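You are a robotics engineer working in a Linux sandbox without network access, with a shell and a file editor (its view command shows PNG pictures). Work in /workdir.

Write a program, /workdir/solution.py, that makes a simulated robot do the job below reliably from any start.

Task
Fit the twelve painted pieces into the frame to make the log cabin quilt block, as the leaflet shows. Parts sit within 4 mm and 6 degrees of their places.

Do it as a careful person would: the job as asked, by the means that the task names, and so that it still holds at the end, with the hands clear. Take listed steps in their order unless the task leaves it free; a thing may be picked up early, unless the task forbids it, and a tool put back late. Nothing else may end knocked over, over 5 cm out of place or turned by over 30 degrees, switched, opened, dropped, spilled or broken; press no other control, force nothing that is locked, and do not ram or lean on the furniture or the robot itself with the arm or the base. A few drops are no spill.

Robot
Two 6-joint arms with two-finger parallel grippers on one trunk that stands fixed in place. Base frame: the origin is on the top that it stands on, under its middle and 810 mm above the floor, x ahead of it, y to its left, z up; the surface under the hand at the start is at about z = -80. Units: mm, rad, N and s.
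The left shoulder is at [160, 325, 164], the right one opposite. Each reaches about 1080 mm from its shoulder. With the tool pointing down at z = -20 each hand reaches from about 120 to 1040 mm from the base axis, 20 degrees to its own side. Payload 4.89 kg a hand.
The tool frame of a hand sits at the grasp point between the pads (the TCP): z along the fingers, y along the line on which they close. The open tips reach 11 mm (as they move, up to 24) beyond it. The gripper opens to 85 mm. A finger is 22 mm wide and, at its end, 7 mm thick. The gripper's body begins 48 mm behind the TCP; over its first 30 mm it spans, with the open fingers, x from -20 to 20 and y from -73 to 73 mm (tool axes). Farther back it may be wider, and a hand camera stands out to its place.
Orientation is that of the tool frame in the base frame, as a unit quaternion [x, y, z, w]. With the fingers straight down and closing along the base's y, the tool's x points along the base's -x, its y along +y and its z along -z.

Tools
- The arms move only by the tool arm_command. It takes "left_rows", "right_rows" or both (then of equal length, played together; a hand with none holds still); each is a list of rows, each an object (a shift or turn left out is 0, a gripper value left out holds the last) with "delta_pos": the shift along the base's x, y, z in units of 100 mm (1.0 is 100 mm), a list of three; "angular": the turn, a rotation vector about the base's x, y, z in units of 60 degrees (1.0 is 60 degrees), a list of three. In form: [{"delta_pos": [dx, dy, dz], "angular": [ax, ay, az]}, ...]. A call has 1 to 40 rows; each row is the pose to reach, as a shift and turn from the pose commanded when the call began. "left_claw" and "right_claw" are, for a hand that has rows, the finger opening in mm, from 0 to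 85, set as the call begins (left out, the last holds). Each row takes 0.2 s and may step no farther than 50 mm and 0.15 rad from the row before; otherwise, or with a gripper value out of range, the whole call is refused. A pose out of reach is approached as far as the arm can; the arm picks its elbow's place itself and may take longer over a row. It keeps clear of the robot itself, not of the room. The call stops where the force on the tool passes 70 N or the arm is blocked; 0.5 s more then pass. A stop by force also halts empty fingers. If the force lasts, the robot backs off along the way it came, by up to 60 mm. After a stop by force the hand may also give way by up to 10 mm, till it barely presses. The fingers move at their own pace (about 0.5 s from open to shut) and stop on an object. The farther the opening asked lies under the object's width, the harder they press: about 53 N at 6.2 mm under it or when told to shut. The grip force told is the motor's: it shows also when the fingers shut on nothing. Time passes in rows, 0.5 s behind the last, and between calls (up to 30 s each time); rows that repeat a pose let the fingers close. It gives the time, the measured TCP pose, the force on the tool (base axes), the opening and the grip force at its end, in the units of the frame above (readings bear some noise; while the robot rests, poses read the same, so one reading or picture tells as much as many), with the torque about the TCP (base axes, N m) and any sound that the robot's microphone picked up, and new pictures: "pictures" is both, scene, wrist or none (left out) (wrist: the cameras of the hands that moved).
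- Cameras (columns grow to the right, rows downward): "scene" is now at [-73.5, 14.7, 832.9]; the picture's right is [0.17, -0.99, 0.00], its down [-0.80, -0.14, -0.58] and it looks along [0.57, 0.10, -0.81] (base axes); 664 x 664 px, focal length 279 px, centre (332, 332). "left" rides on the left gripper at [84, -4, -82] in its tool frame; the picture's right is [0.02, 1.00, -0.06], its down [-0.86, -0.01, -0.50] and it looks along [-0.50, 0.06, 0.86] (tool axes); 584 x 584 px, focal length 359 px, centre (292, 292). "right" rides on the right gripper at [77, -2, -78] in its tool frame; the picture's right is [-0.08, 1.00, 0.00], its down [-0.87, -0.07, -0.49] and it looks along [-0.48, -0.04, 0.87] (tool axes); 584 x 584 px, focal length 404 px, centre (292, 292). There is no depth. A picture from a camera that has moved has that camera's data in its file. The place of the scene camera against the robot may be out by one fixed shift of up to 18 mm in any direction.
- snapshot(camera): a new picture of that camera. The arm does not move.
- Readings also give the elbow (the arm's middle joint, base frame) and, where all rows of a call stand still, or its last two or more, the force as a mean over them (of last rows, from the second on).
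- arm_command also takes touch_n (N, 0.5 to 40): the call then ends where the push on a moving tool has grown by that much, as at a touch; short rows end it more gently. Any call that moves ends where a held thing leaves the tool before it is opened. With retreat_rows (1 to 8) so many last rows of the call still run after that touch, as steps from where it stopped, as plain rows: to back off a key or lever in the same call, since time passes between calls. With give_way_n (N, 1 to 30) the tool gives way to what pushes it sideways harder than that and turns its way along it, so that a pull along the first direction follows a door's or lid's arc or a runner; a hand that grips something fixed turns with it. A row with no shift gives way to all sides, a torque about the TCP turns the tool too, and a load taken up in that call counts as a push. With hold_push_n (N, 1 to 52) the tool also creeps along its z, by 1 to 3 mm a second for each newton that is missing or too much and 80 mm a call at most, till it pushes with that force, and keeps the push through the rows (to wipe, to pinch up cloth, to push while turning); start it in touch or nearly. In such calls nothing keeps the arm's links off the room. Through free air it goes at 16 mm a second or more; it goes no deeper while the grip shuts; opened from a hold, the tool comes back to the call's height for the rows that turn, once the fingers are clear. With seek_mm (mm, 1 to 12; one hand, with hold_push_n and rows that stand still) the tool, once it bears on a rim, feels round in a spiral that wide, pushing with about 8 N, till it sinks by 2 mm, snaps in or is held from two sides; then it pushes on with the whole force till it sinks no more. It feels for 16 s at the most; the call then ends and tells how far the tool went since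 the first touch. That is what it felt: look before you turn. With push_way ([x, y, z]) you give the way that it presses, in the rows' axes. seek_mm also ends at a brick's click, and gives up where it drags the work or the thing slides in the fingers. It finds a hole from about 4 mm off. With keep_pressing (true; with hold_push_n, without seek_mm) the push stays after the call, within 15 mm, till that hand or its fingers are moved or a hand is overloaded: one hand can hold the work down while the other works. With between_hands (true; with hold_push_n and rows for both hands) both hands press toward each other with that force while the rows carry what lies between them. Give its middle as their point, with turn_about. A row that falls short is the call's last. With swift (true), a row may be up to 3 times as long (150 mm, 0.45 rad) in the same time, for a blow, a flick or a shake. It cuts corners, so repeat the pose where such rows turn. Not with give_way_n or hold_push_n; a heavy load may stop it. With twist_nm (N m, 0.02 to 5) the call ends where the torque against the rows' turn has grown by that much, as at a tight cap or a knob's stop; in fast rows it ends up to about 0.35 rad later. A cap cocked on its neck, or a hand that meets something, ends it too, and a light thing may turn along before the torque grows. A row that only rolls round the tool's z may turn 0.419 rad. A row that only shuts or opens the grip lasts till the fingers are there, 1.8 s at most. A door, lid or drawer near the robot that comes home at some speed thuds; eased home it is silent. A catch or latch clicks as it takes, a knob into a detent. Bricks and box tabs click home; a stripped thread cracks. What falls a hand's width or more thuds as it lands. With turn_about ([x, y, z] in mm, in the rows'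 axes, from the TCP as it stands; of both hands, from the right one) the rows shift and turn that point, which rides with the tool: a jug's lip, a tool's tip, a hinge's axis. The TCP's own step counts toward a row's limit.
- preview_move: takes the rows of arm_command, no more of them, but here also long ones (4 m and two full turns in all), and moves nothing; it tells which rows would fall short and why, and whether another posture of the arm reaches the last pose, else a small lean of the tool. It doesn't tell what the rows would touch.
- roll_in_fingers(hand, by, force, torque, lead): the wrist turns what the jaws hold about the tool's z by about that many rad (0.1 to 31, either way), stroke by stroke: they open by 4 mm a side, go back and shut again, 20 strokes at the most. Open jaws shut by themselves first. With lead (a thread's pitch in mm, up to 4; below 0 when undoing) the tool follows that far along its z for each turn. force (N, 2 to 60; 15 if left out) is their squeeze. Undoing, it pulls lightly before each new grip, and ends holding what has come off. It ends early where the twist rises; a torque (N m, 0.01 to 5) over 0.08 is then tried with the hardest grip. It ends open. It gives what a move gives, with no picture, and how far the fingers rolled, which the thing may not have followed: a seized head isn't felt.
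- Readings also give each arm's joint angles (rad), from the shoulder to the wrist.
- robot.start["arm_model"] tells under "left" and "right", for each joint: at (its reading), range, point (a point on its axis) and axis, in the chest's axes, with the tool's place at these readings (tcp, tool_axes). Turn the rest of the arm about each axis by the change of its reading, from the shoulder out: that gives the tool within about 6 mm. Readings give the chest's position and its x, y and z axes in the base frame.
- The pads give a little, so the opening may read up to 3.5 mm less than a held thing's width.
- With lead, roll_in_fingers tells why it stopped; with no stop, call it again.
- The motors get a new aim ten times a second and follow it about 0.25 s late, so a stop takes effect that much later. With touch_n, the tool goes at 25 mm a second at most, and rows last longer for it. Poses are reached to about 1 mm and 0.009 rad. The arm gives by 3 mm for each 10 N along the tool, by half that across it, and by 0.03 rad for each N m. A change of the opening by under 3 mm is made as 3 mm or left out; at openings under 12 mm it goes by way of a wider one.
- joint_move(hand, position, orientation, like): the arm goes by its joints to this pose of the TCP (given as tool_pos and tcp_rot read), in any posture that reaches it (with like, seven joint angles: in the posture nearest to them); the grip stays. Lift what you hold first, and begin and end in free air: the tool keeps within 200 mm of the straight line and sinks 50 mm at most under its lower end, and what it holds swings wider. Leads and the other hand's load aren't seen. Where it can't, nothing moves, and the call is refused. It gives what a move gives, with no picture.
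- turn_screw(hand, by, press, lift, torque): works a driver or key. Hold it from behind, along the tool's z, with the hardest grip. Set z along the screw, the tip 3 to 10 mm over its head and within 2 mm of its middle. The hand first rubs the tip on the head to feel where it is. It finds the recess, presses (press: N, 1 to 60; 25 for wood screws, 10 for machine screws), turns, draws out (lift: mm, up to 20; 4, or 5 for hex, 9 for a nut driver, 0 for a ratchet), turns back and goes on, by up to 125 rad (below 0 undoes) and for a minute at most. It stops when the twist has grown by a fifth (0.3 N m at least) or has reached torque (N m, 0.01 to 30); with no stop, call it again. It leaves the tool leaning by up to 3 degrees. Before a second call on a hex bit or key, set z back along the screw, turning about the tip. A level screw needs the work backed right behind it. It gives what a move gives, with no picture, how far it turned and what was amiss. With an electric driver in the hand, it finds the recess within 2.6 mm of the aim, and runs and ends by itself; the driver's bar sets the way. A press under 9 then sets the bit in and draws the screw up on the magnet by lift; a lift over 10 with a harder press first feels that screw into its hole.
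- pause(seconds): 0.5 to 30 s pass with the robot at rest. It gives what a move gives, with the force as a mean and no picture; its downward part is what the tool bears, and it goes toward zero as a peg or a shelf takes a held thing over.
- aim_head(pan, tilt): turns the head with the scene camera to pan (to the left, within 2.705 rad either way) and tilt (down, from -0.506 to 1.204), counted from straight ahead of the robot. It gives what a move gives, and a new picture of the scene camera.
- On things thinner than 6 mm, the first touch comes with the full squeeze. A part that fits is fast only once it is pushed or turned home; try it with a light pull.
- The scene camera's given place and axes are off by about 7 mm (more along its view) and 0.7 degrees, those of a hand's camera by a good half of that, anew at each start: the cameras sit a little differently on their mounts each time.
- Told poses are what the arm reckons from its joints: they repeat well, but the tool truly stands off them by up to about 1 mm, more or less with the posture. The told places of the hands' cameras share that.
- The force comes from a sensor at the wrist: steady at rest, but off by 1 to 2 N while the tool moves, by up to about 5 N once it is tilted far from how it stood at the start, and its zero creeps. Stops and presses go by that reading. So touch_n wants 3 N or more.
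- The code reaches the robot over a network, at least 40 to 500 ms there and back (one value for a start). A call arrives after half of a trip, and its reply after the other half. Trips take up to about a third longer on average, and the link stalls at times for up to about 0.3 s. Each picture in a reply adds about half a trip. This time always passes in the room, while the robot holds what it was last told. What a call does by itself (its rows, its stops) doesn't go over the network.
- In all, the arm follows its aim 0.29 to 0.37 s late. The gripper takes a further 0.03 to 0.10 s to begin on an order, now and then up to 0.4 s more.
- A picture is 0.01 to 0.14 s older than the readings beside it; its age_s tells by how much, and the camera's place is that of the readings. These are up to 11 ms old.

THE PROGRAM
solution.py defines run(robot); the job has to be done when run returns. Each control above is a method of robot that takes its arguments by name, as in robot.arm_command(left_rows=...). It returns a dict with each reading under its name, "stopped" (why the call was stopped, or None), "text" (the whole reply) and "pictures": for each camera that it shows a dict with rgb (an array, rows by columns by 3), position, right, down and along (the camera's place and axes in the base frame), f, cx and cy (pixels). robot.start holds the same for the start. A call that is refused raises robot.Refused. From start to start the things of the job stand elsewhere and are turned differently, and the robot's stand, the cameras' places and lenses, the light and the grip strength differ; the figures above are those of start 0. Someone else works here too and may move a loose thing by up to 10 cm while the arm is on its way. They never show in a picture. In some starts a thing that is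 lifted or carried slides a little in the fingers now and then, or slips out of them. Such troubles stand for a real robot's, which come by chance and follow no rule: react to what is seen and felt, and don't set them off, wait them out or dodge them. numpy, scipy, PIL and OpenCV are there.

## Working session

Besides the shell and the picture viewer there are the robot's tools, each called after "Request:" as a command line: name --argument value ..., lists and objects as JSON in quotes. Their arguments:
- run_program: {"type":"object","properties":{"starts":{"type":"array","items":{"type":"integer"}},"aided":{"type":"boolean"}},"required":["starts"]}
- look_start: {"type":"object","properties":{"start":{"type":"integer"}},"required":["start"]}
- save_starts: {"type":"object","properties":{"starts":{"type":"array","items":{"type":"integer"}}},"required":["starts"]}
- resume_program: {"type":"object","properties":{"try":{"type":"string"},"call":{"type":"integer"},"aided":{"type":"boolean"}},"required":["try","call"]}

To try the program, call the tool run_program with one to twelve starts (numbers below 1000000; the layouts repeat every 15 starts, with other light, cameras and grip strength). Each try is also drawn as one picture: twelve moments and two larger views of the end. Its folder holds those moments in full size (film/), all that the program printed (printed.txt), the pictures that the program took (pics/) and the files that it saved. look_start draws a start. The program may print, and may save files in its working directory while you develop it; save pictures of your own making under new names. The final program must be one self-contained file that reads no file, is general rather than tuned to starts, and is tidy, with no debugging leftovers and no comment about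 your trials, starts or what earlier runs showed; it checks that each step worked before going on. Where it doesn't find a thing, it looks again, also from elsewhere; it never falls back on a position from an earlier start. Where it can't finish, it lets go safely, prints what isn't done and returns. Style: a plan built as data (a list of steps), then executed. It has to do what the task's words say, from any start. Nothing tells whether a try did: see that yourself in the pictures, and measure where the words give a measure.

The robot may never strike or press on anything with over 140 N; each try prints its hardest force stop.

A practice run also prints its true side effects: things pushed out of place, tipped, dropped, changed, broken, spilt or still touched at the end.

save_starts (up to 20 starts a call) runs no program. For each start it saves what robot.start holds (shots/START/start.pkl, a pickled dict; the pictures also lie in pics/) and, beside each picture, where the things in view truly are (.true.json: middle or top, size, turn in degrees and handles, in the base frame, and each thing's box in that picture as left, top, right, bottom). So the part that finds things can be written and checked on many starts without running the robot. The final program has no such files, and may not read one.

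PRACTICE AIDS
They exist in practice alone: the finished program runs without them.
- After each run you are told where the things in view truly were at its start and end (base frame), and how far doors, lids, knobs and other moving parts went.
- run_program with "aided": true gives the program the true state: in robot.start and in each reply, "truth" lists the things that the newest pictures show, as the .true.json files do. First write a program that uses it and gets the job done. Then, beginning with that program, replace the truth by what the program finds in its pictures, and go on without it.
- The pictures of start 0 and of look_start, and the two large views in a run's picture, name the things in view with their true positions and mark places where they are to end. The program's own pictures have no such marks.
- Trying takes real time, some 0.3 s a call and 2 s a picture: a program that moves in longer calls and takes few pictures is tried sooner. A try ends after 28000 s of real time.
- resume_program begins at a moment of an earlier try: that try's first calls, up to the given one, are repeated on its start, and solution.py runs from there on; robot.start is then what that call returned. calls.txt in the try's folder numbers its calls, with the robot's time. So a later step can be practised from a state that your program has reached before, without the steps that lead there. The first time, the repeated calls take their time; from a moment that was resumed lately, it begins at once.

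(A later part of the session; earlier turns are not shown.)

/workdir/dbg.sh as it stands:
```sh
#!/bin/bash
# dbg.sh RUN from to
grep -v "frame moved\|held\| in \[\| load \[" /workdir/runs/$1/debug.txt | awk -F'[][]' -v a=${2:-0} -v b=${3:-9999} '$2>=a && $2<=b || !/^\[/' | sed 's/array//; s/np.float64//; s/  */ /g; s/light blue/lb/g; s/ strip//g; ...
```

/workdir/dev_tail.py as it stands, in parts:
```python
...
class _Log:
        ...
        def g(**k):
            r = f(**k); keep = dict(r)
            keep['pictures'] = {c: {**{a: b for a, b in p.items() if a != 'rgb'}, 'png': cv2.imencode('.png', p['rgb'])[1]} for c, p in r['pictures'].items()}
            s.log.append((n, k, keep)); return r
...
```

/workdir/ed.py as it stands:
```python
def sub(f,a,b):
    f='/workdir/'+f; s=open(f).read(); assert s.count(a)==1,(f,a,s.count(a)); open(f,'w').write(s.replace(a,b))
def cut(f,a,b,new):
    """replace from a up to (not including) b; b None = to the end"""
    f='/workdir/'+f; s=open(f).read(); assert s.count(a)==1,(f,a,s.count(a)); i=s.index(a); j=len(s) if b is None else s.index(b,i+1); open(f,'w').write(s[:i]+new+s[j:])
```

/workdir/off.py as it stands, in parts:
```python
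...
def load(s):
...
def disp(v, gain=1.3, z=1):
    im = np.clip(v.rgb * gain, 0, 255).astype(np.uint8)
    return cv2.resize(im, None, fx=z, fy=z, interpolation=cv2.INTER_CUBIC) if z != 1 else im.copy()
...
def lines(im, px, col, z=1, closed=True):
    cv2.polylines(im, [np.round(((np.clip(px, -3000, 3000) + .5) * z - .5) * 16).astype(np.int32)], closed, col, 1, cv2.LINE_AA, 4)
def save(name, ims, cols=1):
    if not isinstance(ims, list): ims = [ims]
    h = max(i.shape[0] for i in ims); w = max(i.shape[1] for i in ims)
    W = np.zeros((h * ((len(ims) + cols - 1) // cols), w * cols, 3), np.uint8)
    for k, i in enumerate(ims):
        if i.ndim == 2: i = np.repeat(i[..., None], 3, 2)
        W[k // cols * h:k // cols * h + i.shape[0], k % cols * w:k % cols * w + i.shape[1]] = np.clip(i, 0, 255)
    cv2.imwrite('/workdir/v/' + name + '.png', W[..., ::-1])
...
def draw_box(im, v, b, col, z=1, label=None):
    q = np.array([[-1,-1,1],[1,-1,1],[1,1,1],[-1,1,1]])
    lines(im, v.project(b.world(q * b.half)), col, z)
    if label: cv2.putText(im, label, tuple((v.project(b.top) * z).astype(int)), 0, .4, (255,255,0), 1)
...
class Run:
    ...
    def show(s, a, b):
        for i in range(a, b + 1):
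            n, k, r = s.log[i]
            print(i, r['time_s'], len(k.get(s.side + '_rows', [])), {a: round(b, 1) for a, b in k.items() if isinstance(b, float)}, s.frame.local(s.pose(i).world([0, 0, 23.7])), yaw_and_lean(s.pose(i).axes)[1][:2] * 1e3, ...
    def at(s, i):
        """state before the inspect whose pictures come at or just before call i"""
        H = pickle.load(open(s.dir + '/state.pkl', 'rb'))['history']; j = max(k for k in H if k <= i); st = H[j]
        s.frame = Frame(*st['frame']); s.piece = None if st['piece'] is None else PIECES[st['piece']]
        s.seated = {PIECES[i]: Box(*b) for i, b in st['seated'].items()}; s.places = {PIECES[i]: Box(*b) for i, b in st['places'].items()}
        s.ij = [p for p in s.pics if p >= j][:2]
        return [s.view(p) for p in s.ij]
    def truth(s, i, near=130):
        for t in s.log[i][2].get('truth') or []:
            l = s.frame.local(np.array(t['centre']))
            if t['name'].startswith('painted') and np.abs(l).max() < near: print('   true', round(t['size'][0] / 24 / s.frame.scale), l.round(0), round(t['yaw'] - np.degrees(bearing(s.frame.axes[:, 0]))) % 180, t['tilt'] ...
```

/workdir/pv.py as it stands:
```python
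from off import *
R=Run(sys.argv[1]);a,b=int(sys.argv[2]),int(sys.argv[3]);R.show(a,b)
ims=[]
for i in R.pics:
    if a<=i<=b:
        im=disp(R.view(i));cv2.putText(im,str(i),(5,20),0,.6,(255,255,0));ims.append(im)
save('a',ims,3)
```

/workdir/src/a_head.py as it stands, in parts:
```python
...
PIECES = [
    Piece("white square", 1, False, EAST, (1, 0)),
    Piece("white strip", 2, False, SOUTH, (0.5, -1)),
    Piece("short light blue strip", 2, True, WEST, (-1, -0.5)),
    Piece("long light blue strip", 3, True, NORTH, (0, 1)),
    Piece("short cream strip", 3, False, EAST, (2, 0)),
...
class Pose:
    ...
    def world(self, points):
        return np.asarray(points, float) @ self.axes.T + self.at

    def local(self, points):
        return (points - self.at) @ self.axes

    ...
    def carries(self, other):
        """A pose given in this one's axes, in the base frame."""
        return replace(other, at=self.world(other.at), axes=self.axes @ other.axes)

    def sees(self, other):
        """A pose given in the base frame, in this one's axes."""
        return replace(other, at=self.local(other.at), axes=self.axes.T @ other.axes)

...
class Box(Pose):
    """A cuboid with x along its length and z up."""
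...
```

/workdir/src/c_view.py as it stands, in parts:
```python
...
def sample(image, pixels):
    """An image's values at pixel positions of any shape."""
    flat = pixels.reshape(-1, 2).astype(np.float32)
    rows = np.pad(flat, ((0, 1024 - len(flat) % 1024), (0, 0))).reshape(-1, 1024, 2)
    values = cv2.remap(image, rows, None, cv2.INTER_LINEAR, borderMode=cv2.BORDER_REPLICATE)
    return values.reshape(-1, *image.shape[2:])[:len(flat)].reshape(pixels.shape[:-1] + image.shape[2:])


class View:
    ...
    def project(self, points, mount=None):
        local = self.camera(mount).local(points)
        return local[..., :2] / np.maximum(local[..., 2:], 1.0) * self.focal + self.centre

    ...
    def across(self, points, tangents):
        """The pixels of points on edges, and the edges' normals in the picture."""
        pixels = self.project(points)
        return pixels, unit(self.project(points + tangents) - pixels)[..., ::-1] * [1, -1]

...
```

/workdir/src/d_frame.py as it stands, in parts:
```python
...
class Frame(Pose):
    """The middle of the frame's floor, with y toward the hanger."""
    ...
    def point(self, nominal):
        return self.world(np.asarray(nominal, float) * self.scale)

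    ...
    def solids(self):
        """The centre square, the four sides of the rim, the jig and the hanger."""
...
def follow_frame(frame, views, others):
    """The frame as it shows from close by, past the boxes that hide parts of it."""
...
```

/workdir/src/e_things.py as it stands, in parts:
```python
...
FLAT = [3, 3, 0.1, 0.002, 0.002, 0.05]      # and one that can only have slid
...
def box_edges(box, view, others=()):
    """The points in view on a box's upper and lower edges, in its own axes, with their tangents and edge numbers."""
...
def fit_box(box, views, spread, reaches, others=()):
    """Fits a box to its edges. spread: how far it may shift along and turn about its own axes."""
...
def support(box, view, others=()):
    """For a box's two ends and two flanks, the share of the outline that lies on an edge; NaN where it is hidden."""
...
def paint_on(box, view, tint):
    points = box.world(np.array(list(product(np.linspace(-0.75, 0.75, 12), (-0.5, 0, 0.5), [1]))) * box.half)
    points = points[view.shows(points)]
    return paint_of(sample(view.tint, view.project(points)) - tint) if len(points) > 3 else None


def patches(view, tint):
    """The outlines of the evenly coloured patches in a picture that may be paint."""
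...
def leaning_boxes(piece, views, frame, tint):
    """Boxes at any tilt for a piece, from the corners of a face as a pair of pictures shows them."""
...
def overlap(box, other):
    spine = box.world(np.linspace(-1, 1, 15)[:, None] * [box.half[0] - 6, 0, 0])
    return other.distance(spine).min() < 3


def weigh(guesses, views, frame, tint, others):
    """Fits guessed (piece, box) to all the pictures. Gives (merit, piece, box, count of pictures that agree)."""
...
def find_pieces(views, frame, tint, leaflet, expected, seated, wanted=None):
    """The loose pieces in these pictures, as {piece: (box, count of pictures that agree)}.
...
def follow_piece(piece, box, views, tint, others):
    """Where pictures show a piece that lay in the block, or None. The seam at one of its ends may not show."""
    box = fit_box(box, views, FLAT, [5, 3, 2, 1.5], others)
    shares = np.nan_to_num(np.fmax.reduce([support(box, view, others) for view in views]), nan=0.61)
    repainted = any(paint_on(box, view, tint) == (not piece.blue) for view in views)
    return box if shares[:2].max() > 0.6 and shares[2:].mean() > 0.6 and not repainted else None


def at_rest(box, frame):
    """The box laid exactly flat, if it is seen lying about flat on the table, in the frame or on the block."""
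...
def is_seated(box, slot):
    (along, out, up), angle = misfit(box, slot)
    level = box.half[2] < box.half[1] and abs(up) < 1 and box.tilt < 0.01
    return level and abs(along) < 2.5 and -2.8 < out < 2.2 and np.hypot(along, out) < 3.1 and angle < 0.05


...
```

View /workdir/v/a.png

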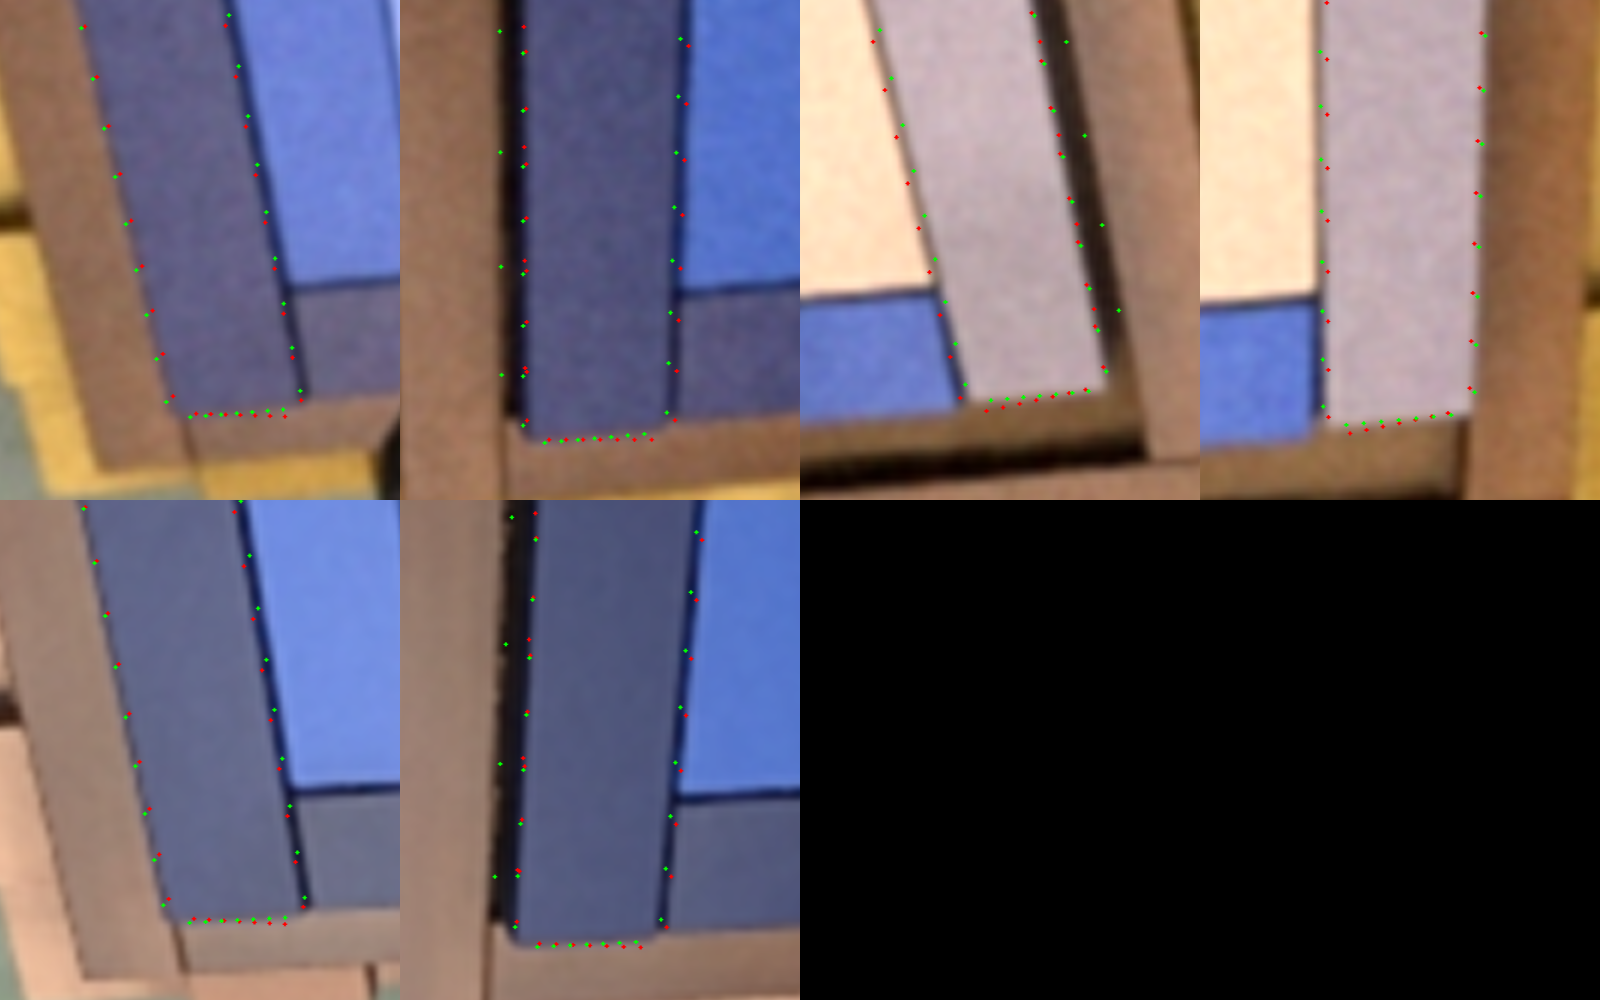

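```bash
cd /workdir && ./dbg.sh 017_start23 0 330 | grep -v "down \[" | head -90
```

```text
[20] white square [ 72.85 146.62 -12.75] 0.423
[32] white square [ 0.46 -0.46 0. ] 0.011
[34] white [-187.84 -193.31 -12.75] 0.55
[39] == test drop white [44.59 3.86 63.77]
[40] ** Fitting the white: it slipped out of the fingers.
[44] inspect white 0 [ 11.19 -30.94 44.5 ] 222
[46] inspect white 0 [ 11.42 -31.04 0. ] 360
[48] inspect white 0 [ 0.24 -110.12 0. ] 360
[50] inspect white 0 [ 0.19 119.88 0. ] 360
[52] inspect white 0 [260.24 -90.05 0. ] 360
[54] inspect white 0 [-269.76 -90.19 0. ] 360
[56] inspect white 0 [260.18 139.95 0. ] 360
[58] inspect white 0 [-269.82 149.81 0. ] 360
[60] inspect white 0 [400.22 -0.02 0. ] 360
[62] inspect white 0 [-399.78 -0.23 0. ] 360
[64] inspect white 0 [380.15 259.98 0. ] 360
[66] inspect white 0 [-369.85 269.78 0. ] 360
[68] unseated white square None
[68] inspect white 0 [ 11.47 -31.04 0. ] 280
[70] inspect white 0 [ 0.31 -110.12 0. ] 280
[72] inspect white 0 [ 0.22 119.88 0. ] 280
[74] inspect white 0 [260.3 -90.02 0. ] 280
[76] inspect white 0 [-269.7 -90.22 0. ] 280
[78] inspect white 0 [260.21 139.98 0. ] 280
[80] inspect white 0 [-269.79 149.78 0. ] 280
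[82] inspect white 0 [400.27 0.03 0. ] 280
[84] inspect white 0 [-399.73 -0.27 0. ] 280
[86] inspect white 0 [380.17 260.02 0. ] 280
[88] inspect white 0 [-369.83 269.74 0. ] 280
[90] inspect white 0 [ 11.16 -30.65 0. ] 320
[94] white [-38.42 -25.99 9.6 ] 0.495 27.6 ['white']
[104] white square [ 0.58 -0.58 0. ] 0.002
[106] white [-148.63 -8.45 -12.75] 0.113
[118] white [0.56 0.21 0. ] 0.025
[120] short lb [-149.5 103.85 -12.75] 1.211
[132] short lb [-1.05 0.3 0. ] 0.01
[134] long lb [385.15 -19.42 -12.75] 1.539
[146] long lb [0.12 0.73 0. ] 0.01
[148] short cream [-213.6 -213.83 -12.75] 0.604
[158] short cream [-195.34 -193.06 -12.75] 0.612
[170] short cream [0.25 0.23 0. ] 0.008
[174] long cream [302.23 25.74 -12.75] 0.099
[184] long cream [ 136.6 -203.74 -12.75] 0.158
[189] == test drop long cream [-46.06 35.38 64.09]
[190] ** Fitting the long cream: it slipped out of the fingers.
[194] long cream [ 66.13 -108. 7.23] 0.244 5.0 ['long cream']
[204] long cream [-190.33 -24.73 -12.75] 0.229
[209] == test drop long cream [ 20.11 -52.9 64.29]
[210] ** Fitting the long cream: it slipped out of the fingers.
[214] long cream [-8.09 6.16 0. ] 0.116
[217] pushed [-57.73 6.35 26.76] 70.0 57.8 1
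[221] pushed [ 5.95 15.19 26.86] 35.0 14.5 1
[224] long cream [ 0.81 -1.07 0. ] 0.003
[226] short blue [-156.97 -82.75 -12.75] 1.151
[238] short blue [-0.09 -2.15 1.8 ] 0.167 9.6 ['short blue']
[242] dragged [-14.14 -13.89 2.65]
[244] short blue [13.47 13.46 0. ] 0.001 0.0 ['short blue']
[249] == test drop short blue [-60.28 1.63 60.59]
[250] ** Fitting the short blue: it slipped out of the fingers.
[254] short blue [13.42 13.57 0. ] 0.002 0.0 ['short blue']
[259] == test drop short blue [-53.65 -11.53 63.49]
[260] ** Fitting the short blue: it slipped out of the fingers.
[264] short blue [0.49 6.96 0. ] 0.007
[267] pushed [ 6.01 15.06 26.86] 33.0 14.5 1
[270] short blue [ 0.54 -1.42 0. ] 0.003
[273] long blue [-206.39 68.45 -12.75] 0.053
[285] long blue [-0.03 -1.07 0. ] 0.003
[287] short grey [ 122.17 -266.56 -12.75] 0.211
[298] short grey [-135.44 -214.11 -12.75] 0.052
[304] == test drop short grey [71.48 4.14 63.69]
[305] ** Fitting the short grey: it slipped out of the fingers.
[309] short grey [-4.81 -0.14 0. ] 0.012
[312] pushed [-69.33 -0.3 26.56] 78.0 69.6 1
[316] pushed [-0.25 15.39 26.96] 26.0 14.5 1
[319] short grey [ 0.13 -1.47 0. ] 0.001
[321] long grey [-224.07 70.85 -12.75] 0.374
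```

```bash
cd /workdir && ./dbg.sh 017_start18 300 395 | grep -v "down \[" | head -60; ./dbg.sh 017_start25 155 185
```

```text
[301] short navy [ 81.76 -264.29 -12.1 ] 1.081
[306] == test drop short navy [61.74 29.62 62.85]
[307] ** Fitting the short navy: it slipped out of the fingers.
[311] unseated short cream None
[311] short navy [ 40.9 -128.55 16.76] 0.542 0.0 ['short navy']
[316] == test drop short navy [-15.04 6.03 61.85]
[317] ** Fitting the short navy: it slipped out of the fingers.
[321] unseated short lb None
[321] short navy [ 18.37 -51.08 16.76] 0.24 0.0 ['short navy']
[331] short lb [0.13 0.59 0. ] 0.004
[333] short navy [ 14.02 93.56 -12.1 ] 0.24
[345] short navy [ 0.97 -1.31 0. ] 0.006
[347] long navy [-278.65 -141.14 -12.1 ] 0.486
[358] long navy [-161.05 -84.11 -12.1 ] 1.528
[364] == test drop long navy [-86.66 24.02 62.04]
[365] ** Fitting the long navy: it slipped out of the fingers.
[369] inspect long navy 1 [-46.76 47.62 42.99] 277
[371] long navy [-145.48 -32.5 -12.1 ] 1.489
[376] == test drop long navy [-0.13 73.94 62.34]
[377] ** Fitting the long navy: it slipped out of the fingers.
[381] inspect long navy 1 [ 0.43 73.87 42.37] 277
[383] long navy [0.14 4.8 3.92] 0.49 28.1 ['long navy']
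[383] ** Fitting the long navy: the fingers can't get at it.
[385] long navy [0.27 4.62 4.57] 0.471 27.0 ['long navy']
[385] ** Fitting the long navy: the fingers can't get at it.
[387] inspect long navy 1 [ 0.09 67.83 20.41] 277
[389] long navy [0.26 4.77 4.54] 0.503 28.8 ['long navy']
[389] ** Fitting the long navy: the fingers can't get at it.
[391] long navy [0.24 4.72 4.49] 0.474 27.2 ['long navy']
[391] ** Fitting the long navy: the fingers can't get at it.
[393] long navy [0.27 4.97 4.64] 0.496 28.4 ['long navy']
[393] ** Fitting the long navy: the fingers can't get at it.
[395] long navy [0.27 2.01 4.42] 0.291 16.7 ['long navy']
[156] down [-0.13 -0.02 4.6 ] [0.4, 0.6, 0.7] tip -0.1
[160] short blue [-0.48 -0.26 0. ] 0.012
[162] long blue [-247.54 113.47 -12.08] 0.215
[167] ** Fitting the long blue: the fingers didn't close on it.
[171] long blue [-246.88 116.47 -12.08] 0.212
[179] down [-0.3 -0.29 3.81] [0.4, 0.6, 1.3] tip 0.1
[183] long blue [-0.18 -0.1 0. ] 0.0
[185] short grey [ 95.08 -307.97 -12.08] 1.245
 File "solution.py", line 1593, in run
 _run(r)
 ~~~~^^^
 File "solution.py", line 1536, in run
 do_step(builder, *step)
 ~~~~~~~^^^^^^^^^^^^^^^^
 File "solution.py", line 1526, in do_step
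 return action(builder, *arguments)
 File "solution.py", line 1502, in check_block
 self.look_over_block()
 ~~~~~~~~~~~~~~~~~~~~^^
 File "solution.py", line 1499, in look_over_block
 self.inspect(None, top, 290, bearing(top - self.arm.base) + self.skew)
 ~~~~~~~~~~~~^^^^^^^^^^^^^^^^^^^^^^^^^^^^^^^^^^^^^^^^^^^^^^^^^^^^^^^^^^
 File "solution.py", line 1578, in _inspect2
 _S[len(b.robot.log)] = dict(_state(b), piece=PIECES.index(piece))
 ~~~~~~~~~~~~^^^^^^^
ValueError: None is not in list
```

```bash
cd /workdir && python3 pv.py 017_start23 43 48; python3 - <<'E'
from off import *
R=Run('017_start23'); R.truth(44)
R=Run('017_start25'); R.show(162,172)
E
```

```text
43 131.2 5 {'right_claw': 0.0} [ 20.07 -85.35 149.44] [-1.97  2.03] [0.1, 0.5, -0.8] 0.0 37.3  *
44 133.4 6 {'right_claw': 0.0} [-10.76  25.45 149.14] [-1.97  2.03] [-0.1, 0.6, -0.5] 0.0 36.8  *
45 139.0 7 {'right_claw': 0.0} [  91.74 -107.36  234.34] [ 0. -0.] [0.5, 0.6, -0.7] 0.0 37.2  *
46 141.4 7 {'right_claw': 0.0} [ 11.68  61.13 233.94] [-0.14  2.  ] [-0.2, 1.1, 0.0] 0.0 37.4  *
47 146.7 9 {'right_claw': 0.0} [  88.11 -178.18  234.54] [-0.25  1.99] [0.4, 0.2, -0.7] 0.0 37.1  *
48 149.1 7 {'right_claw': 0.0} [ -8.8  -18.47 234.74] [ 0.49 -3.97] [-0.2, 0.8, -1.0] 0.0 37.2  *
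   true 1 [22. -0. 10.] 0 0
   true 2 [50.  2. 19.] 174 28
162 457.7 8 {'right_claw': 0.0} [-227.69   95.7   139.37] [   3.81 -173.92] [0.1, 0.1, 0.5] 0.0 45.0  *
163 463.7 20 {} [-232.17  144.66   79.62] [  2.94 -27.93] [0.0, 0.5, 1.2] 0.0 44.9  
164 465.6 6 {} [-233.12  155.56   65.81] [2.22 1.76] [0.8, 0.7, 0.7] 0.0 44.9  
165 467.1 4 {'right_claw': 31.8} [-233.33  155.66   30.71] [2.22 1.76] [1.0, 0.8, 0.8] 31.9 0.0  *
166 471.0 15 {'touch_n': 4.0} [-233.12  155.56    1.01] [2.22 1.76] [0.7, 0.4, 1.0] 31.9 0.1  
167 473.5 4 {'right_claw': 17.6} [-233.66  155.27    4.71] [ 1.53 -4.2 ] [1.5, 0.4, 2.2] 18.4 0.0 stopped in row 4 (right hand): the held thing left the tool; the comma 
168 475.2 4 {'right_claw': 26.4} [-233.66  155.37    3.91] [ 1.53 -4.2 ] [0.8, 0.3, 0.7] 26.4 0.1  
169 477.5 8 {} [-233.66  155.17   63.81] [ 1.53 -4.2 ] [1.1, 0.5, 0.4] 26.4 0.0  
170 479.3 5 {'right_claw': 0.0} [-216.9    93.08  137.34] [   2.87 -167.61] [-0.4, 0.3, 0.1] 0.0 44.7  *
171 481.3 6 {'right_claw': 0.0} [-224.95  225.92  137.25] [   4.86 -167.84] [-0.4, 0.6, 0.7] 0.0 45.2  *
172 484.7 5 {} [-232.56  158.28   65.61] [ 1.76 -2.22] [0.5, 0.4, 0.6] 0.0 44.6  
```

View /workdir/v/a.png

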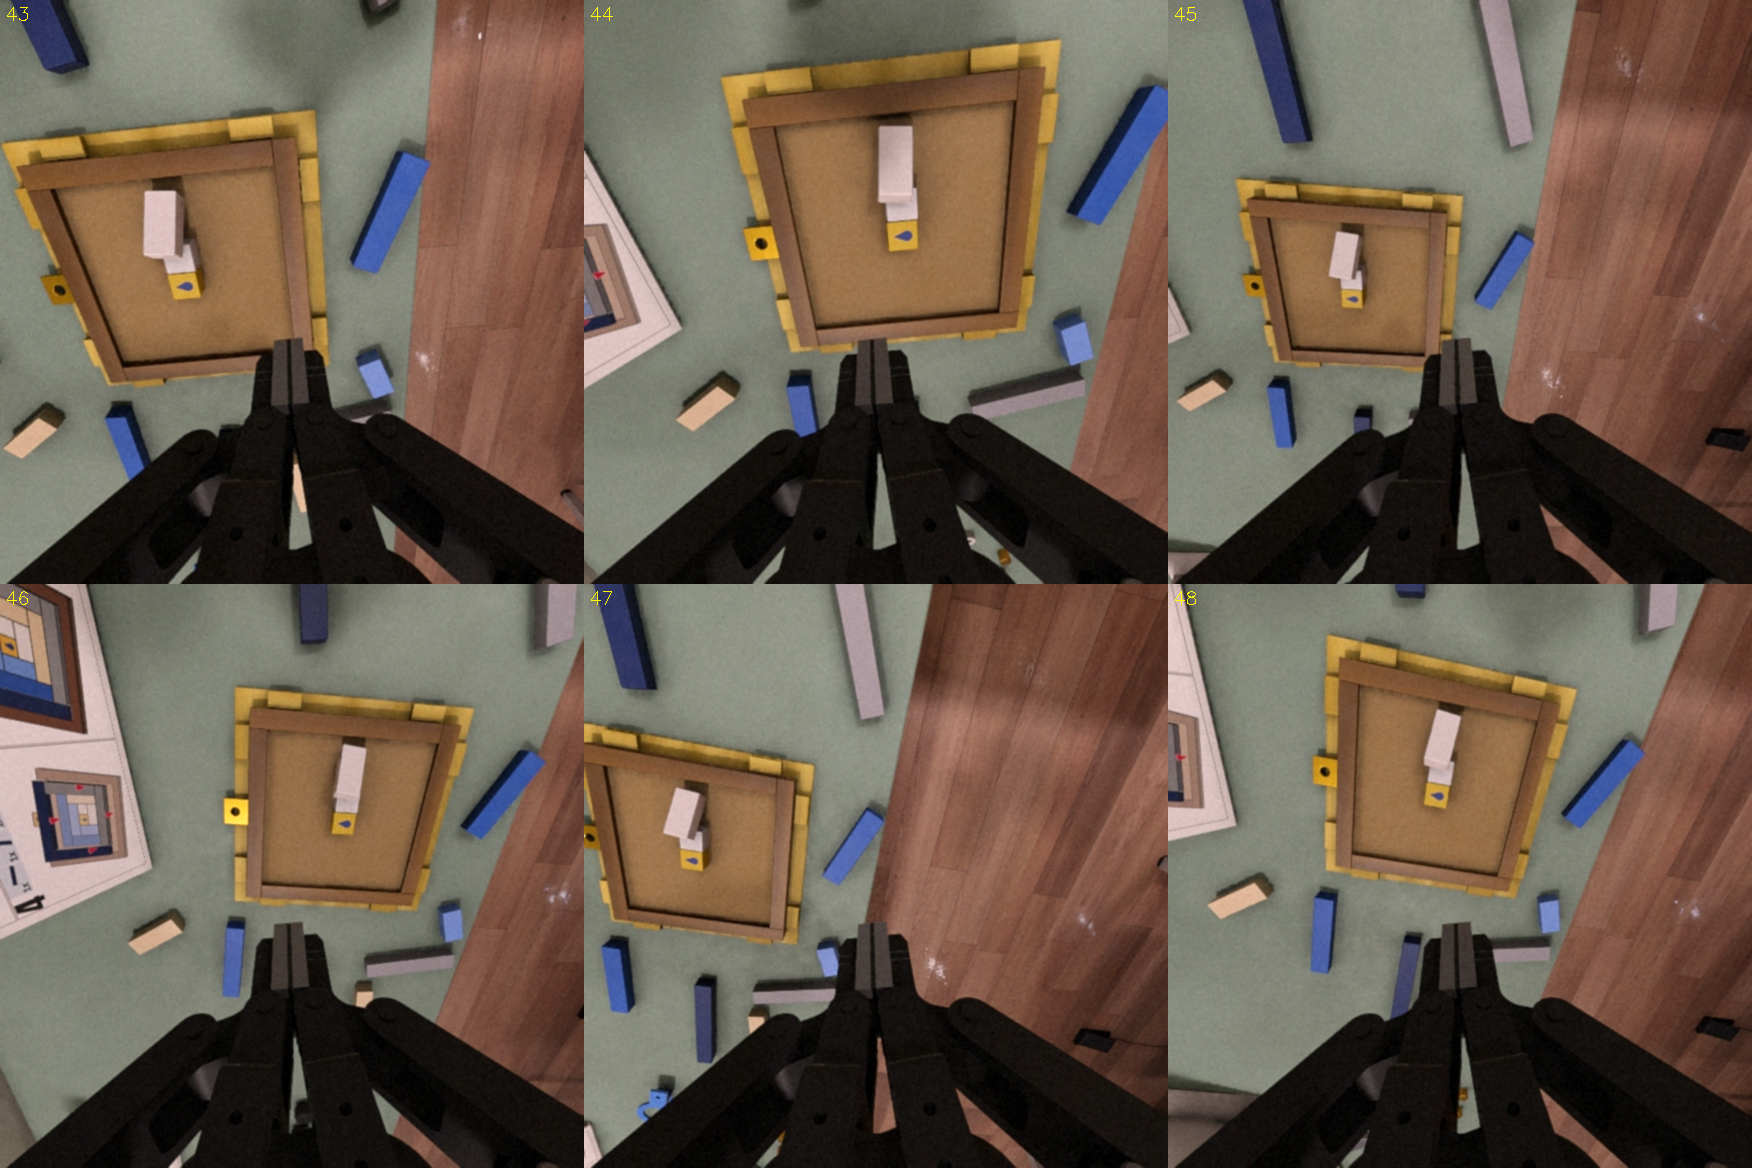

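```bash
cd /workdir && cat > t31.py <<'E'
from off import *
R=Run(sys.argv[1]); V=R.at(int(sys.argv[2])); p=R.piece; print(R.ij,p.name); R.truth(R.ij[1])
others=[R.leaflet,*R.seated.values(),*R.frame.solids()[:5]]
B=list(leaning_boxes(p,V,R.frame,R.tint)); print(len(B))
for b in B[:6]: print(R.frame.local(b.at),np.degrees(b.tilt),b.half)
W=weigh([(p,b) for b in B],V,R.frame,R.tint,others)
for m,_,b,n in W: print(round(m,2),n,R.frame.local(b.at),np.degrees(b.tilt).round(),[support(b,v,others) for v in V],[paint_on(b,v,R.tint) for v in V],[overlap(b,o) for o in others[1:]].count(True))
ims=[];Z=4
for v in V:
    im=disp(v,z=Z)
    for o in patches(v,R.tint): lines(im,o.astype(float),(0,255,0),Z)
    for m,_,b,n in W: draw_box(im,v,b,(255,0,0),Z)
    c=(v.project(R.frame.point([*map(float,sys.argv[3:5]),18]))*Z).astype(int)
    ims.append(im[max(c[1]-350,0):c[1]+350,max(c[0]-350,0):c[0]+350])
save('a',ims,2)
E
python3 t31.py 017_start23 44 40 0
```

```text
[43, 44] white strip
   true 1 [23. -1.  9.] 0 0
   true 2 [51.  2. 18.] 174 28
0
```

View /workdir/v/a.png

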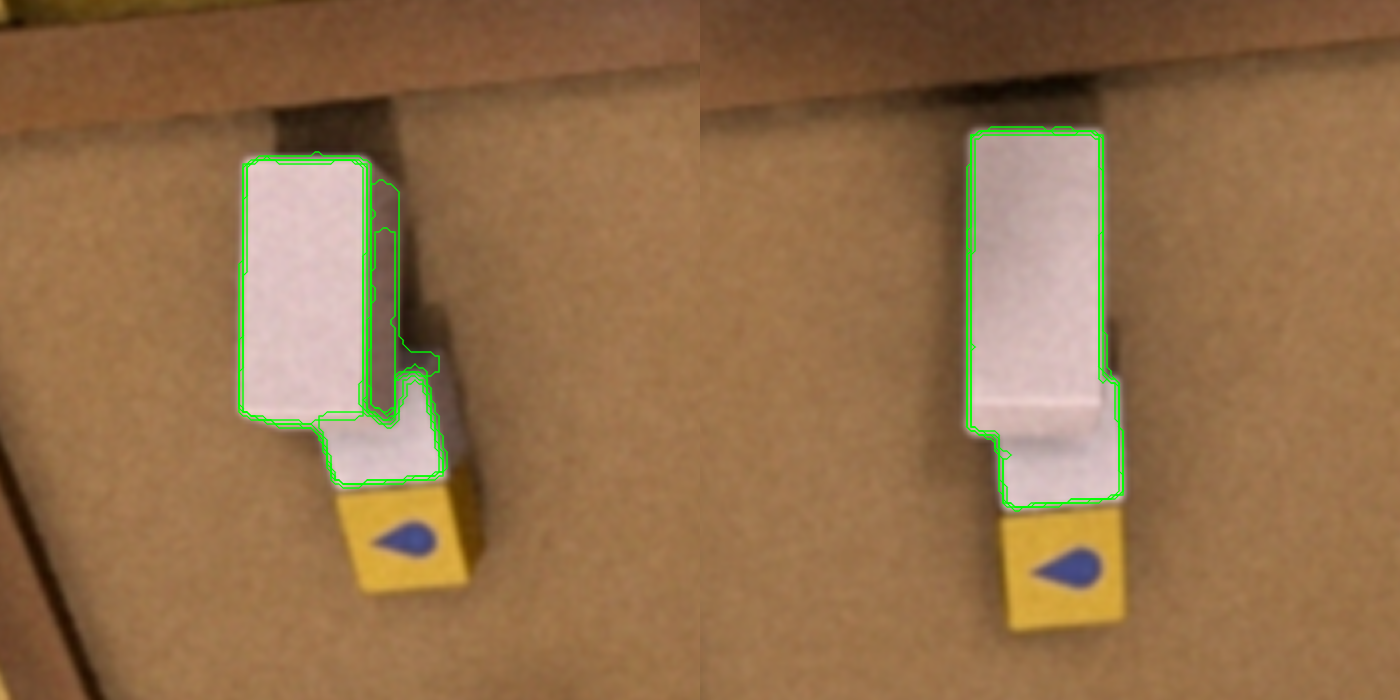

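```bash
cd /workdir && cat > reg.py <<'E'
"""regression over logged inspections: python3 reg.py TAG [runs glob ...]"""
from off import *
import multiprocessing as mp, time
cv2.setNumThreads(1)
def truths(R,i):
    return [t for t in R.log[i][2].get('truth') or [] if t['name'].startswith('painted')]
def one(d):
    try: R=Run(d); H=pickle.load(open(R.dir+'/state.pkl','rb'))['history']
    except Exception as e: return []
    out=[]; last=None; same=0
    for j in sorted(H):
        if H[j]['piece'] is None: continue
        ij=[p for p in R.pics if p>=j][:2]
        if len(ij)<2: continue
        p=PIECES[H[j]['piece']]; fr=Frame(*H[j]['frame'])
        ts=[t for t in truths(R,ij[1]) if round(t['size'][0]/24/fr.scale)==p.units]
        ts=[t for t in ts if np.abs(fr.local(np.array(t['centre']))).max()<135]
        ts=[t for t in ts if not any(np.linalg.norm(b[0]-t['centre'])<5 for i,b in H[j]['seated'].items() if PIECES[i]!=p)]
        if not ts: continue
        t=ts[0]; c=np.array(t['centre'],float)
        same=same+1 if last is not None and np.linalg.norm(last-c)<.5 else 0; last=c
        V=R.at(j)
        if same>7 or p in R.seated or max(np.linalg.norm(v.project(c)-[292,230]) for v in V)>150: continue
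        t0=time.time()
        fr=follow_frame(R.frame,V,[*R.places.values(),*R.seated.values(),R.frame.centre_square])
        seated={q:fr.carries(R.frame.sees(b)) for q,b in R.seated.items()}; lost=[]
        for q,b in list(seated.items()):
            others=[o for o in seated.values() if o is not b]+fr.solids()[:5]
            s=follow_piece(q,b,V,R.tint,others)
            if s and is_seated(s,fr.slot(q)): seated[q]=at_rest(s,fr)
            else: lost.append(q.name); R.places[q]=s or b; del seated[q]
        f=find_pieces(V,fr,R.tint,R.leaflet,R.places,seated,p)
        slot=fr.slot(p); tl=slot.local(c); tt=min(t['tilt']%90,90-t['tilt']%90)
        r=dict(run=d,j=ij[1],name=p.name,true=tl,ttilt=tt,lost=[n for n in lost if not any(q.name==n and f[q][1]>1 and is_seated(f[q][0],fr.slot(q)) for q in f)],t=time.time()-t0,side=60<t['tilt']<120)
        if p in f:
            b,n=f[p]; r.update(n=n,err=slot.local(b.at)-tl,tilt=np.degrees(b.tilt),seated=is_seated(b,slot))
        out.append(r)
    return out
if __name__=='__main__':
    ds=sorted(os.path.basename(d) for g in (sys.argv[2:] or ['014','015','017']) for d in glob.glob(f'/workdir/runs/{g}*'))
    with mp.Pool(2) as P: res=sum(P.map(one,ds,1),[])
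    pickle.dump(res,open(f'/tmp/reg_{sys.argv[1]}.pkl','wb'))
    E=[]
    for r in res:
        bad='n' not in r or r['n']<2 or np.linalg.norm(r['err'])>2.2 or abs(r['tilt']-r['ttilt'])>4 or (r['ttilt']==0 and r['tilt']>.1) or r['lost']
        if bad: print(r['run'][:3]+r['run'][9:],r['j'],r['name'][:-6],r['true'].round(),r['ttilt'],'|',*((r['n'],r['err'].round(1),round(r['tilt']),r['seated']) if 'n' in r else ['MISSED']),r['lost'] or '')
        if r.get('seated'): E.append(r['err'])
    print(len(res),'cases; seated',len(E),np.mean(E,0),np.std(E,0),np.abs(E).max(0),'time',np.mean([r['t'] for r in res]).round(1),max(r['t'] for r in res))
E
time python3 reg.py base
```

```text
01415 182 short grey [ 0. -0.  0.] 0 | 1 [-0.1  0.3 -0.4] 0 True 
01415 184 short grey [ 0. -0.  0.] 0 | 1 [-0.   0.5 -0.4] 0 True 
01415 192 short grey [ 1. -1.  0.] 0 | 1 [-0.3 -1.  -0.4] 0 True 
01415 194 short grey [ 1. -1.  0.] 0 | 1 [-0.  -1.2  1.8] 2 False 
01415 323 long navy [ 0. -1.  0.] 0 | 1 [ 0.4 -0.5 -0.4] 0 True 
01415 325 long navy [-0. -1.  0.] 0 | 1 [ 0.4 -1.1 -0.4] 0 True 
01415 327 long navy [ 0. -1.  0.] 0 | 2 [ 1.4 -1.1  2.8] 5 False 
01415 337 long navy [ 0. -1.  0.] 0 | 1 [-0.4 -0.9 -0.4] 0 True 
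01415 339 long navy [ 0. -1.  0.] 0 | 1 [-0.4 -1.1 -0.4] 0 True 
01421 108 long cream [ 1. -2. -0.] 0 | 2 [-0.4  1.   2. ] 3 False 
01422 146 short blue [ 0. -1.  0.] 0 | 1 [-0.2 -0.4 -0.3] 0 True 
01422 190 short grey [-1. -1.  0.] 0 | 1 [ 0.6 -0.4 -0.3] 0 True 
01422 194 short grey [-0. -1.  0.] 0 | 2 [ 0.5 -1.6 -0.3] 8 False 
01422 200 short grey [ 0. -1.  0.] 0 | 1 [-0.2 -0.6 -0.3] 0 True 
01422 202 short grey [ 0. -1.  0.] 0 | 1 [-0.1 -0.7 -0.3] 0 True 
01422 234 short navy [ 1. -0.  0.] 0 | MISSED 
01422 266 long navy [ 1. -0.  0.] 0 | 1 [-0.4 -1.3 -0.3] 0 True 
01422 268 long navy [ 1. -1.  0.] 0 | 1 [-0.3 -1.3 -0.3] 0 True 
01424 149 long cream [  13. -106.    0.] 0 | 2 [ 0.5 -0.4 -0.2] 0 False ['short cream strip']
01424 182 short cream [ 1. -1.  0.] 0 | 2 [-0.4 -1.2  1.6] 4 False 
01515 151 short blue [-0.  0.  1.] 0 | 1 [ 0.5 -1.3 -0.5] 0 True 
01515 153 short blue [0. 0. 1.] 0 | 1 [ 0.4 -1.7 -0.5] 0 True 
01515 186 short grey [-0. -0.  1.] 0 | 1 [ 0.2 -1.5 -0.5] 0 True 
01515 188 short grey [0. 0. 1.] 0 | 1 [-0.  -1.5 -0.5] 0 True 
01515 243 long navy [1. 1. 1.] 0 | 1 [-0.4  0.1 -0.5] 0 True 
01515 245 long navy [1. 1. 1.] 0 | 1 [-0.3 -0.  -0.5] 0 True 
01528 161 short blue [0. 1. 0.] 0 | 1 [-0.5 -0.2 -0.1] 0 True 
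01717 254 short navy [-2. 13.  7.] 0 | 2 [0.7 0.5 0.7] 1 False 
01717 297 short navy [ 2. -1.  0.] 0 | 1 [ 0.1 -0.2 -0.5] 0 True 
01717 322 long navy [-3.  7.  7.] 0 | 2 [-0.1 -0.3  0.3] 1 False 
01717 347 long navy [ 0. -1.  0.] 0 | 2 [ 0.1 -0.3 -0.5] 0 True ['long grey strip']
01718 90 short light blue [ 1. -1.  0.] 0 | 2 [-0.3 -0.4  1.7] 4 False 
01718 122 short cream [ -3. -20.  17.] 0 | 2 [-0.8 -0.1 -0.5] 0 False ['white square']
01718 218 long blue [-54.  38.   6.] 0 | 1 [-0.2  0.   0.2] 0 False 
01718 220 long blue [-55.  38.   6.] 0 | 2 [0.1 0.1 0.6] 0 False 
01718 271 long grey [-24.   6.   6.] 0 | 2 [0.2 0.  1. ] 0 False 
01718 293 long grey [ 2. -1.  0.] 0 | 2 [-0.8 -1.4  1.3] 9 False 
01718 381 long navy [0. 4. 4.] 29 | 1 [ 0.   0.9 -0.1] 28 False 
01718 387 long navy [0. 4. 4.] 29 | 1 [-0.1  0.8  0.1] 28 False 
01718 395 long navy [0. 4. 4.] 29 | 2 [-0.  -1.9  0.2] 17 False 
01718 419 long navy [0. 1. 3.] 22 | 2 [1.2 0.5 1.8] 18 False 
01718 431 long navy [0. 1. 3.] 22 | 2 [ 1.  -0.1  1.3] 16 False 
01718 449 long navy [0. 1. 3.] 22 | 2 [1.3 0.2 1.8] 19 False 
01723 44 white [-39. -25.  10.] 28 | MISSED 
01723 46 white [-39. -25.  10.] 28 | MISSED 
01723 238 short blue [ 1. -1.  1.] 0 | 2 [-0.6 -1.6  1.1] 10 False 
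01723 333 long grey [ 1. -1.  1.] 0 | 2 [-0.8 -2.4  1.5] 12 False 
01723 335 long grey [ 1. -1.  1.] 0 | 2 [-0.6 -2.5  1. ] 11 False 
01723 337 long grey [ 1. -1.  1.] 0 | 2 [-0.6 -2.3  1.7] 11 False 
01723 339 long grey [ 1. -1.  1.] 0 | 2 [-0.7 -2.2  1.5] 11 False 
01723 341 long grey [ 2. -1.  1.] 0 | 2 [-0.8 -2.2  0.9] 10 False 
01723 343 long grey [ 1. -1.  1.] 0 | 2 [-0.7 -2.2  1.2] 10 False 
01723 345 long grey [ 1. -1.  1.] 0 | 2 [-0.7 -2.   1.2] 9 False 
01723 394 long navy [-22.  15.   7.] 0 | 2 [-0.1  0.3  0.7] 0 False 
01723 419 long navy [ 0. -1.  1.] 0 | 2 [ 0.3 -1.9  1.3] 11 False 
01723 421 long navy [ 0. -1.  1.] 0 | 2 [ 0.3 -1.5  1.2] 9 False 
01723 423 long navy [ 0. -1.  1.] 0 | 2 [ 0.2 -1.7  1.3] 11 False 
01723 425 long navy [ 0. -1.  1.] 0 | 2 [ 0.3 -1.8  1.3] 10 False 
01723 427 long navy [ 0. -1.  1.] 0 | 2 [ 0.4 -1.7  1.4] 10 False 
01723 429 long navy [ 0. -1.  1.] 0 | 2 [ 0.4 -1.6  1.1] 10 False 
01723 431 long navy [ 0. -0.  1.] 0 | 2 [ 0.4 -1.7  1. ] 10 False 
01723 433 long navy [ 0. -1.  1.] 0 | 2 [ 0.6 -1.7  1.6] 10 False 
01725 136 short blue [ 1. -0.  0.] 0 | 2 [-0.3 -1.8  1.3] 10 False 
01725 142 short blue [ 1. -0.  0.] 0 | 2 [-0.4 -1.8  1.6] 10 False 
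01725 205 short grey [  2. -19.  17.] 0 | 2 [ 0.8  0.2 -0.7] 0 False ['short cream strip']
01725 246 short navy [2. 0. 0.] 0 | 2 [-0.1 -1.5  1.5] 5 False 
01725 273 long navy [ 0. -0.  0.] 0 | 2 [ 0.6 -1.5  1.6] 6 False 
01725 279 long navy [ 0. -0.  0.] 0 | 2 [ 0.2 -2.2  1.3] 9 False 
01725 285 long navy [ 0. -0.  0.] 0 | 2 [ 0.2 -2.5  1.5] 11 False 
01725 287 long navy [ 0. -0.  0.] 0 | 2 [ 0.1 -2.4  1.9] 11 False 
01725 289 long navy [ 0. -0.  0.] 0 | 2 [ 0.  -2.4  1.6] 11 False 
01726 190 short blue [-18. -36.  18.] 0 | 2 [-0.3 -0.1  0.1] 0 False ['short light blue strip']
01726 218 long blue [-55.  43.   7.] 0 | 1 [ 0.1 -0.5  0.7] 1 False 
01726 220 long blue [-55.  43.   7.] 0 | 2 [ 0.1 -0.3  0.3] 0 False 
01726 241 long blue [-1. -1.  0.] 0 | 2 [ 0.5 -1.   2. ] 9 False 
01726 284 long grey [ 2. -0.  0.] 0 | 1 [ 0.  -0.6 -0.3] 0 True 
01726 286 long grey [ 2. -0.  0.] 0 | 2 [-0.6 -1.7  2. ] 5 False 
01726 292 long grey [ 2. -1.  0.] 0 | 2 [-0.5 -1.4  2. ] 7 False 
01729 109 short light blue [ 90. -54.   5.] 14 | 2 [ 0.4 -0.3  0.8] 15 False ['white square']
01729 132 short light blue [ 67. -33.  -0.] 0 | 2 [-0.3  0.1  0.4] 0 False ['white square']
01729 335 long navy [-0. -0. -0.] 0 | 2 [ 0.  -0.4  0.4] 0 True ['long grey strip']
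303 cases; seated 199 [-0.06 -0.19 -0.14] [0.5  0.57 0.38] [1.94 1.95 1.02] time 3.5 7.267685174942017
real	9m36.264s
user	17m48.431s
sys	0m2.604s
```

```bash
cd /workdir && cp -r src src_v3 && python3 - <<'E'
from ed import *
# cache of candidates in the harness
sub('reg.py',"def truths(R,i):","""_cand=candidates; KEY=[None,0]
os.makedirs('/tmp/cand',exist_ok=True)
def candidates(view,frame,tint,known):
    KEY[1]+=1; f=f'/tmp/cand/{KEY[0]}_{KEY[1]}.pkl'
    if os.path.exists(f) and not os.environ.get('FRESH'): return [(m,PIECES[i],Box(*b)) for m,i,b in pickle.load(open(f,'rb'))]
    c=[g for g in _cand(view,frame,tint,known) if np.abs(frame.local(g[2].at)).max()<150]
    pickle.dump([(m,PIECES.index(p),(b.at,b.axes,b.half)) for m,p,b in c],open(f,'wb')); return c
def truths(R,i):""")
sub('reg.py',"        t0=time.time()\n","        t0=time.time(); KEY[:]=f'{d}_{j}',0\n")
sub('reg.py',"        f=find_pieces(V,fr,R.tint,R.leaflet,R.places,seated,p)","        f=find_pieces(V,fr,R.tint,R.leaflet,{q:b for q,b in R.places.items() if np.abs(fr.local(b.at)).max()<150},seated,p)")
E
cat > t32.py <<'E'
from off import *
import matplotlib
E
python3 t32.py 2>&1 | tail -1
cat > t32.py <<'E'
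from off import *
for run,i in (('017_start23',419),('017_start23',333),('017_start25',285),('014_start22',234),('017_start26',241),('015_start15',153),('017_start18',90),('014_start21',108)):
    R=Run(run); V=R.at(i); p=R.piece
    others=[R.leaflet,*R.seated.values(),*R.frame.solids()[:5]]
    flat=fit_box(R.frame.slot(p),V,FLAT,[5,3,2,1.5],others)
    print(run,i,p.name)
    for v in V:
        pts,tan,num=box_edges(flat,v,others)
        for e in (4,6):
            s=num==e
            px,n=v.across(flat.world(pts[s]),tan[s]@flat.axes.T)
            n=n*np.sign(((px-v.project(flat.top))*n).sum(1))[:,None]
            offs=np.arange(-5,5.1,1)
            prof=sample(v.vivid,px[:,None]+offs[:,None]*n[:,None]).mean(0)
            print('  ','in ' if e==4 else 'out',round(float(v.grain),1),prof[:,0].round().astype(int))
E
python3 t32.py
```

```text
ModuleNotFoundError: No module named 'matplotlib'
017_start23 419 long navy strip
   in  1.9 [112 113 113 109  91  74  93 134 156 160 161]
   out 1.9 [109 109 109 106 101 105 115 117 116 115 115]
   in  2.1 [ 96  96  96  94  82  66  77 116 141 146 146]
   out 2.1 [101 101 101  99  83  55  35  30  36  55  79]
017_start23 333 long grey strip
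   in  2.1 [202 201 202 201 186 150 141 184 220 229 229]
   out 2.1 [201 202 203 199 173 115  64  47  46  51  70]
   in  2.2 [200 199 199 196 176 139 143 191 222 228 228]
   out 2.2 [199 198 198 197 180 139 104  92  92  93  95]
017_start25 285 long navy strip
   in  1.0 [117 118 120 113  77  65 118 163 170 168 168]
   out 1.0 [114 114 115 114 108  99 122 136 135 135 135]
   in  0.9 [ 97  97  98  95  74  58  95 140 146 144 144]
   out 0.9 [101 101 101 103  97  64  34  30  31  36  61]
014_start22 234 short navy strip
   in  0.9 [101 101 101 100  92  71  60  93 139 161 164]
   out 0.9 [104 103 103 105 117 139 151 153 152 152 152]
   in  0.9 [ 95  94  94  94  87  66  50  67 109 139 146]
   out 0.9 [ 99  99  99  96  81  61  54  76 106 122 127]
017_start26 241 long blue strip
   in  1.2 [174 175 174 166 141 117 134 182 216 226 226]
   out 1.2 [171 170 169 165 157 153 156 158 157 157 158]
   in  1.3 [150 150 150 148 136 114 108 142 182 201 204]
   out 1.3 [154 154 154 146 123  91  70  63  63  67  81]
015_start15 153 short blue strip
   in  1.1 [147 147 146 145 134 112 110 150 196 215 219]
   out 1.1 [148 148 147 146 145 147 147 146 146 149 151]
   in  1.2 [129 129 129 127 114  90  85 119 163 186 190]
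   out 1.2 [135 136 137 135 124 101  87  91 105 115 118]
017_start18 90 short light blue strip
   in  2.0 [221 221 222 219 198 155 151 195 227 230 228]
   out 2.0 [226 226 227 229 219 182 148 137 134 129 122]
   in  2.0 [260 261 253 216 163 163 222 264 272 271 271]
   out 2.0 [263 264 265 266 264 244 200 159 141 139 141]
014_start21 108 long cream strip
   in  1.0 [265 265 265 265 251 209 193 231 262 268 267]
   out 1.0 [266 266 267 263 231 162 106  85  82  87  96]
   in  0.9 [259 259 260 259 239 195 192 235 258 260 259]
   out 0.9 [260 260 261 260 238 181 133 118 118 119 120]
```

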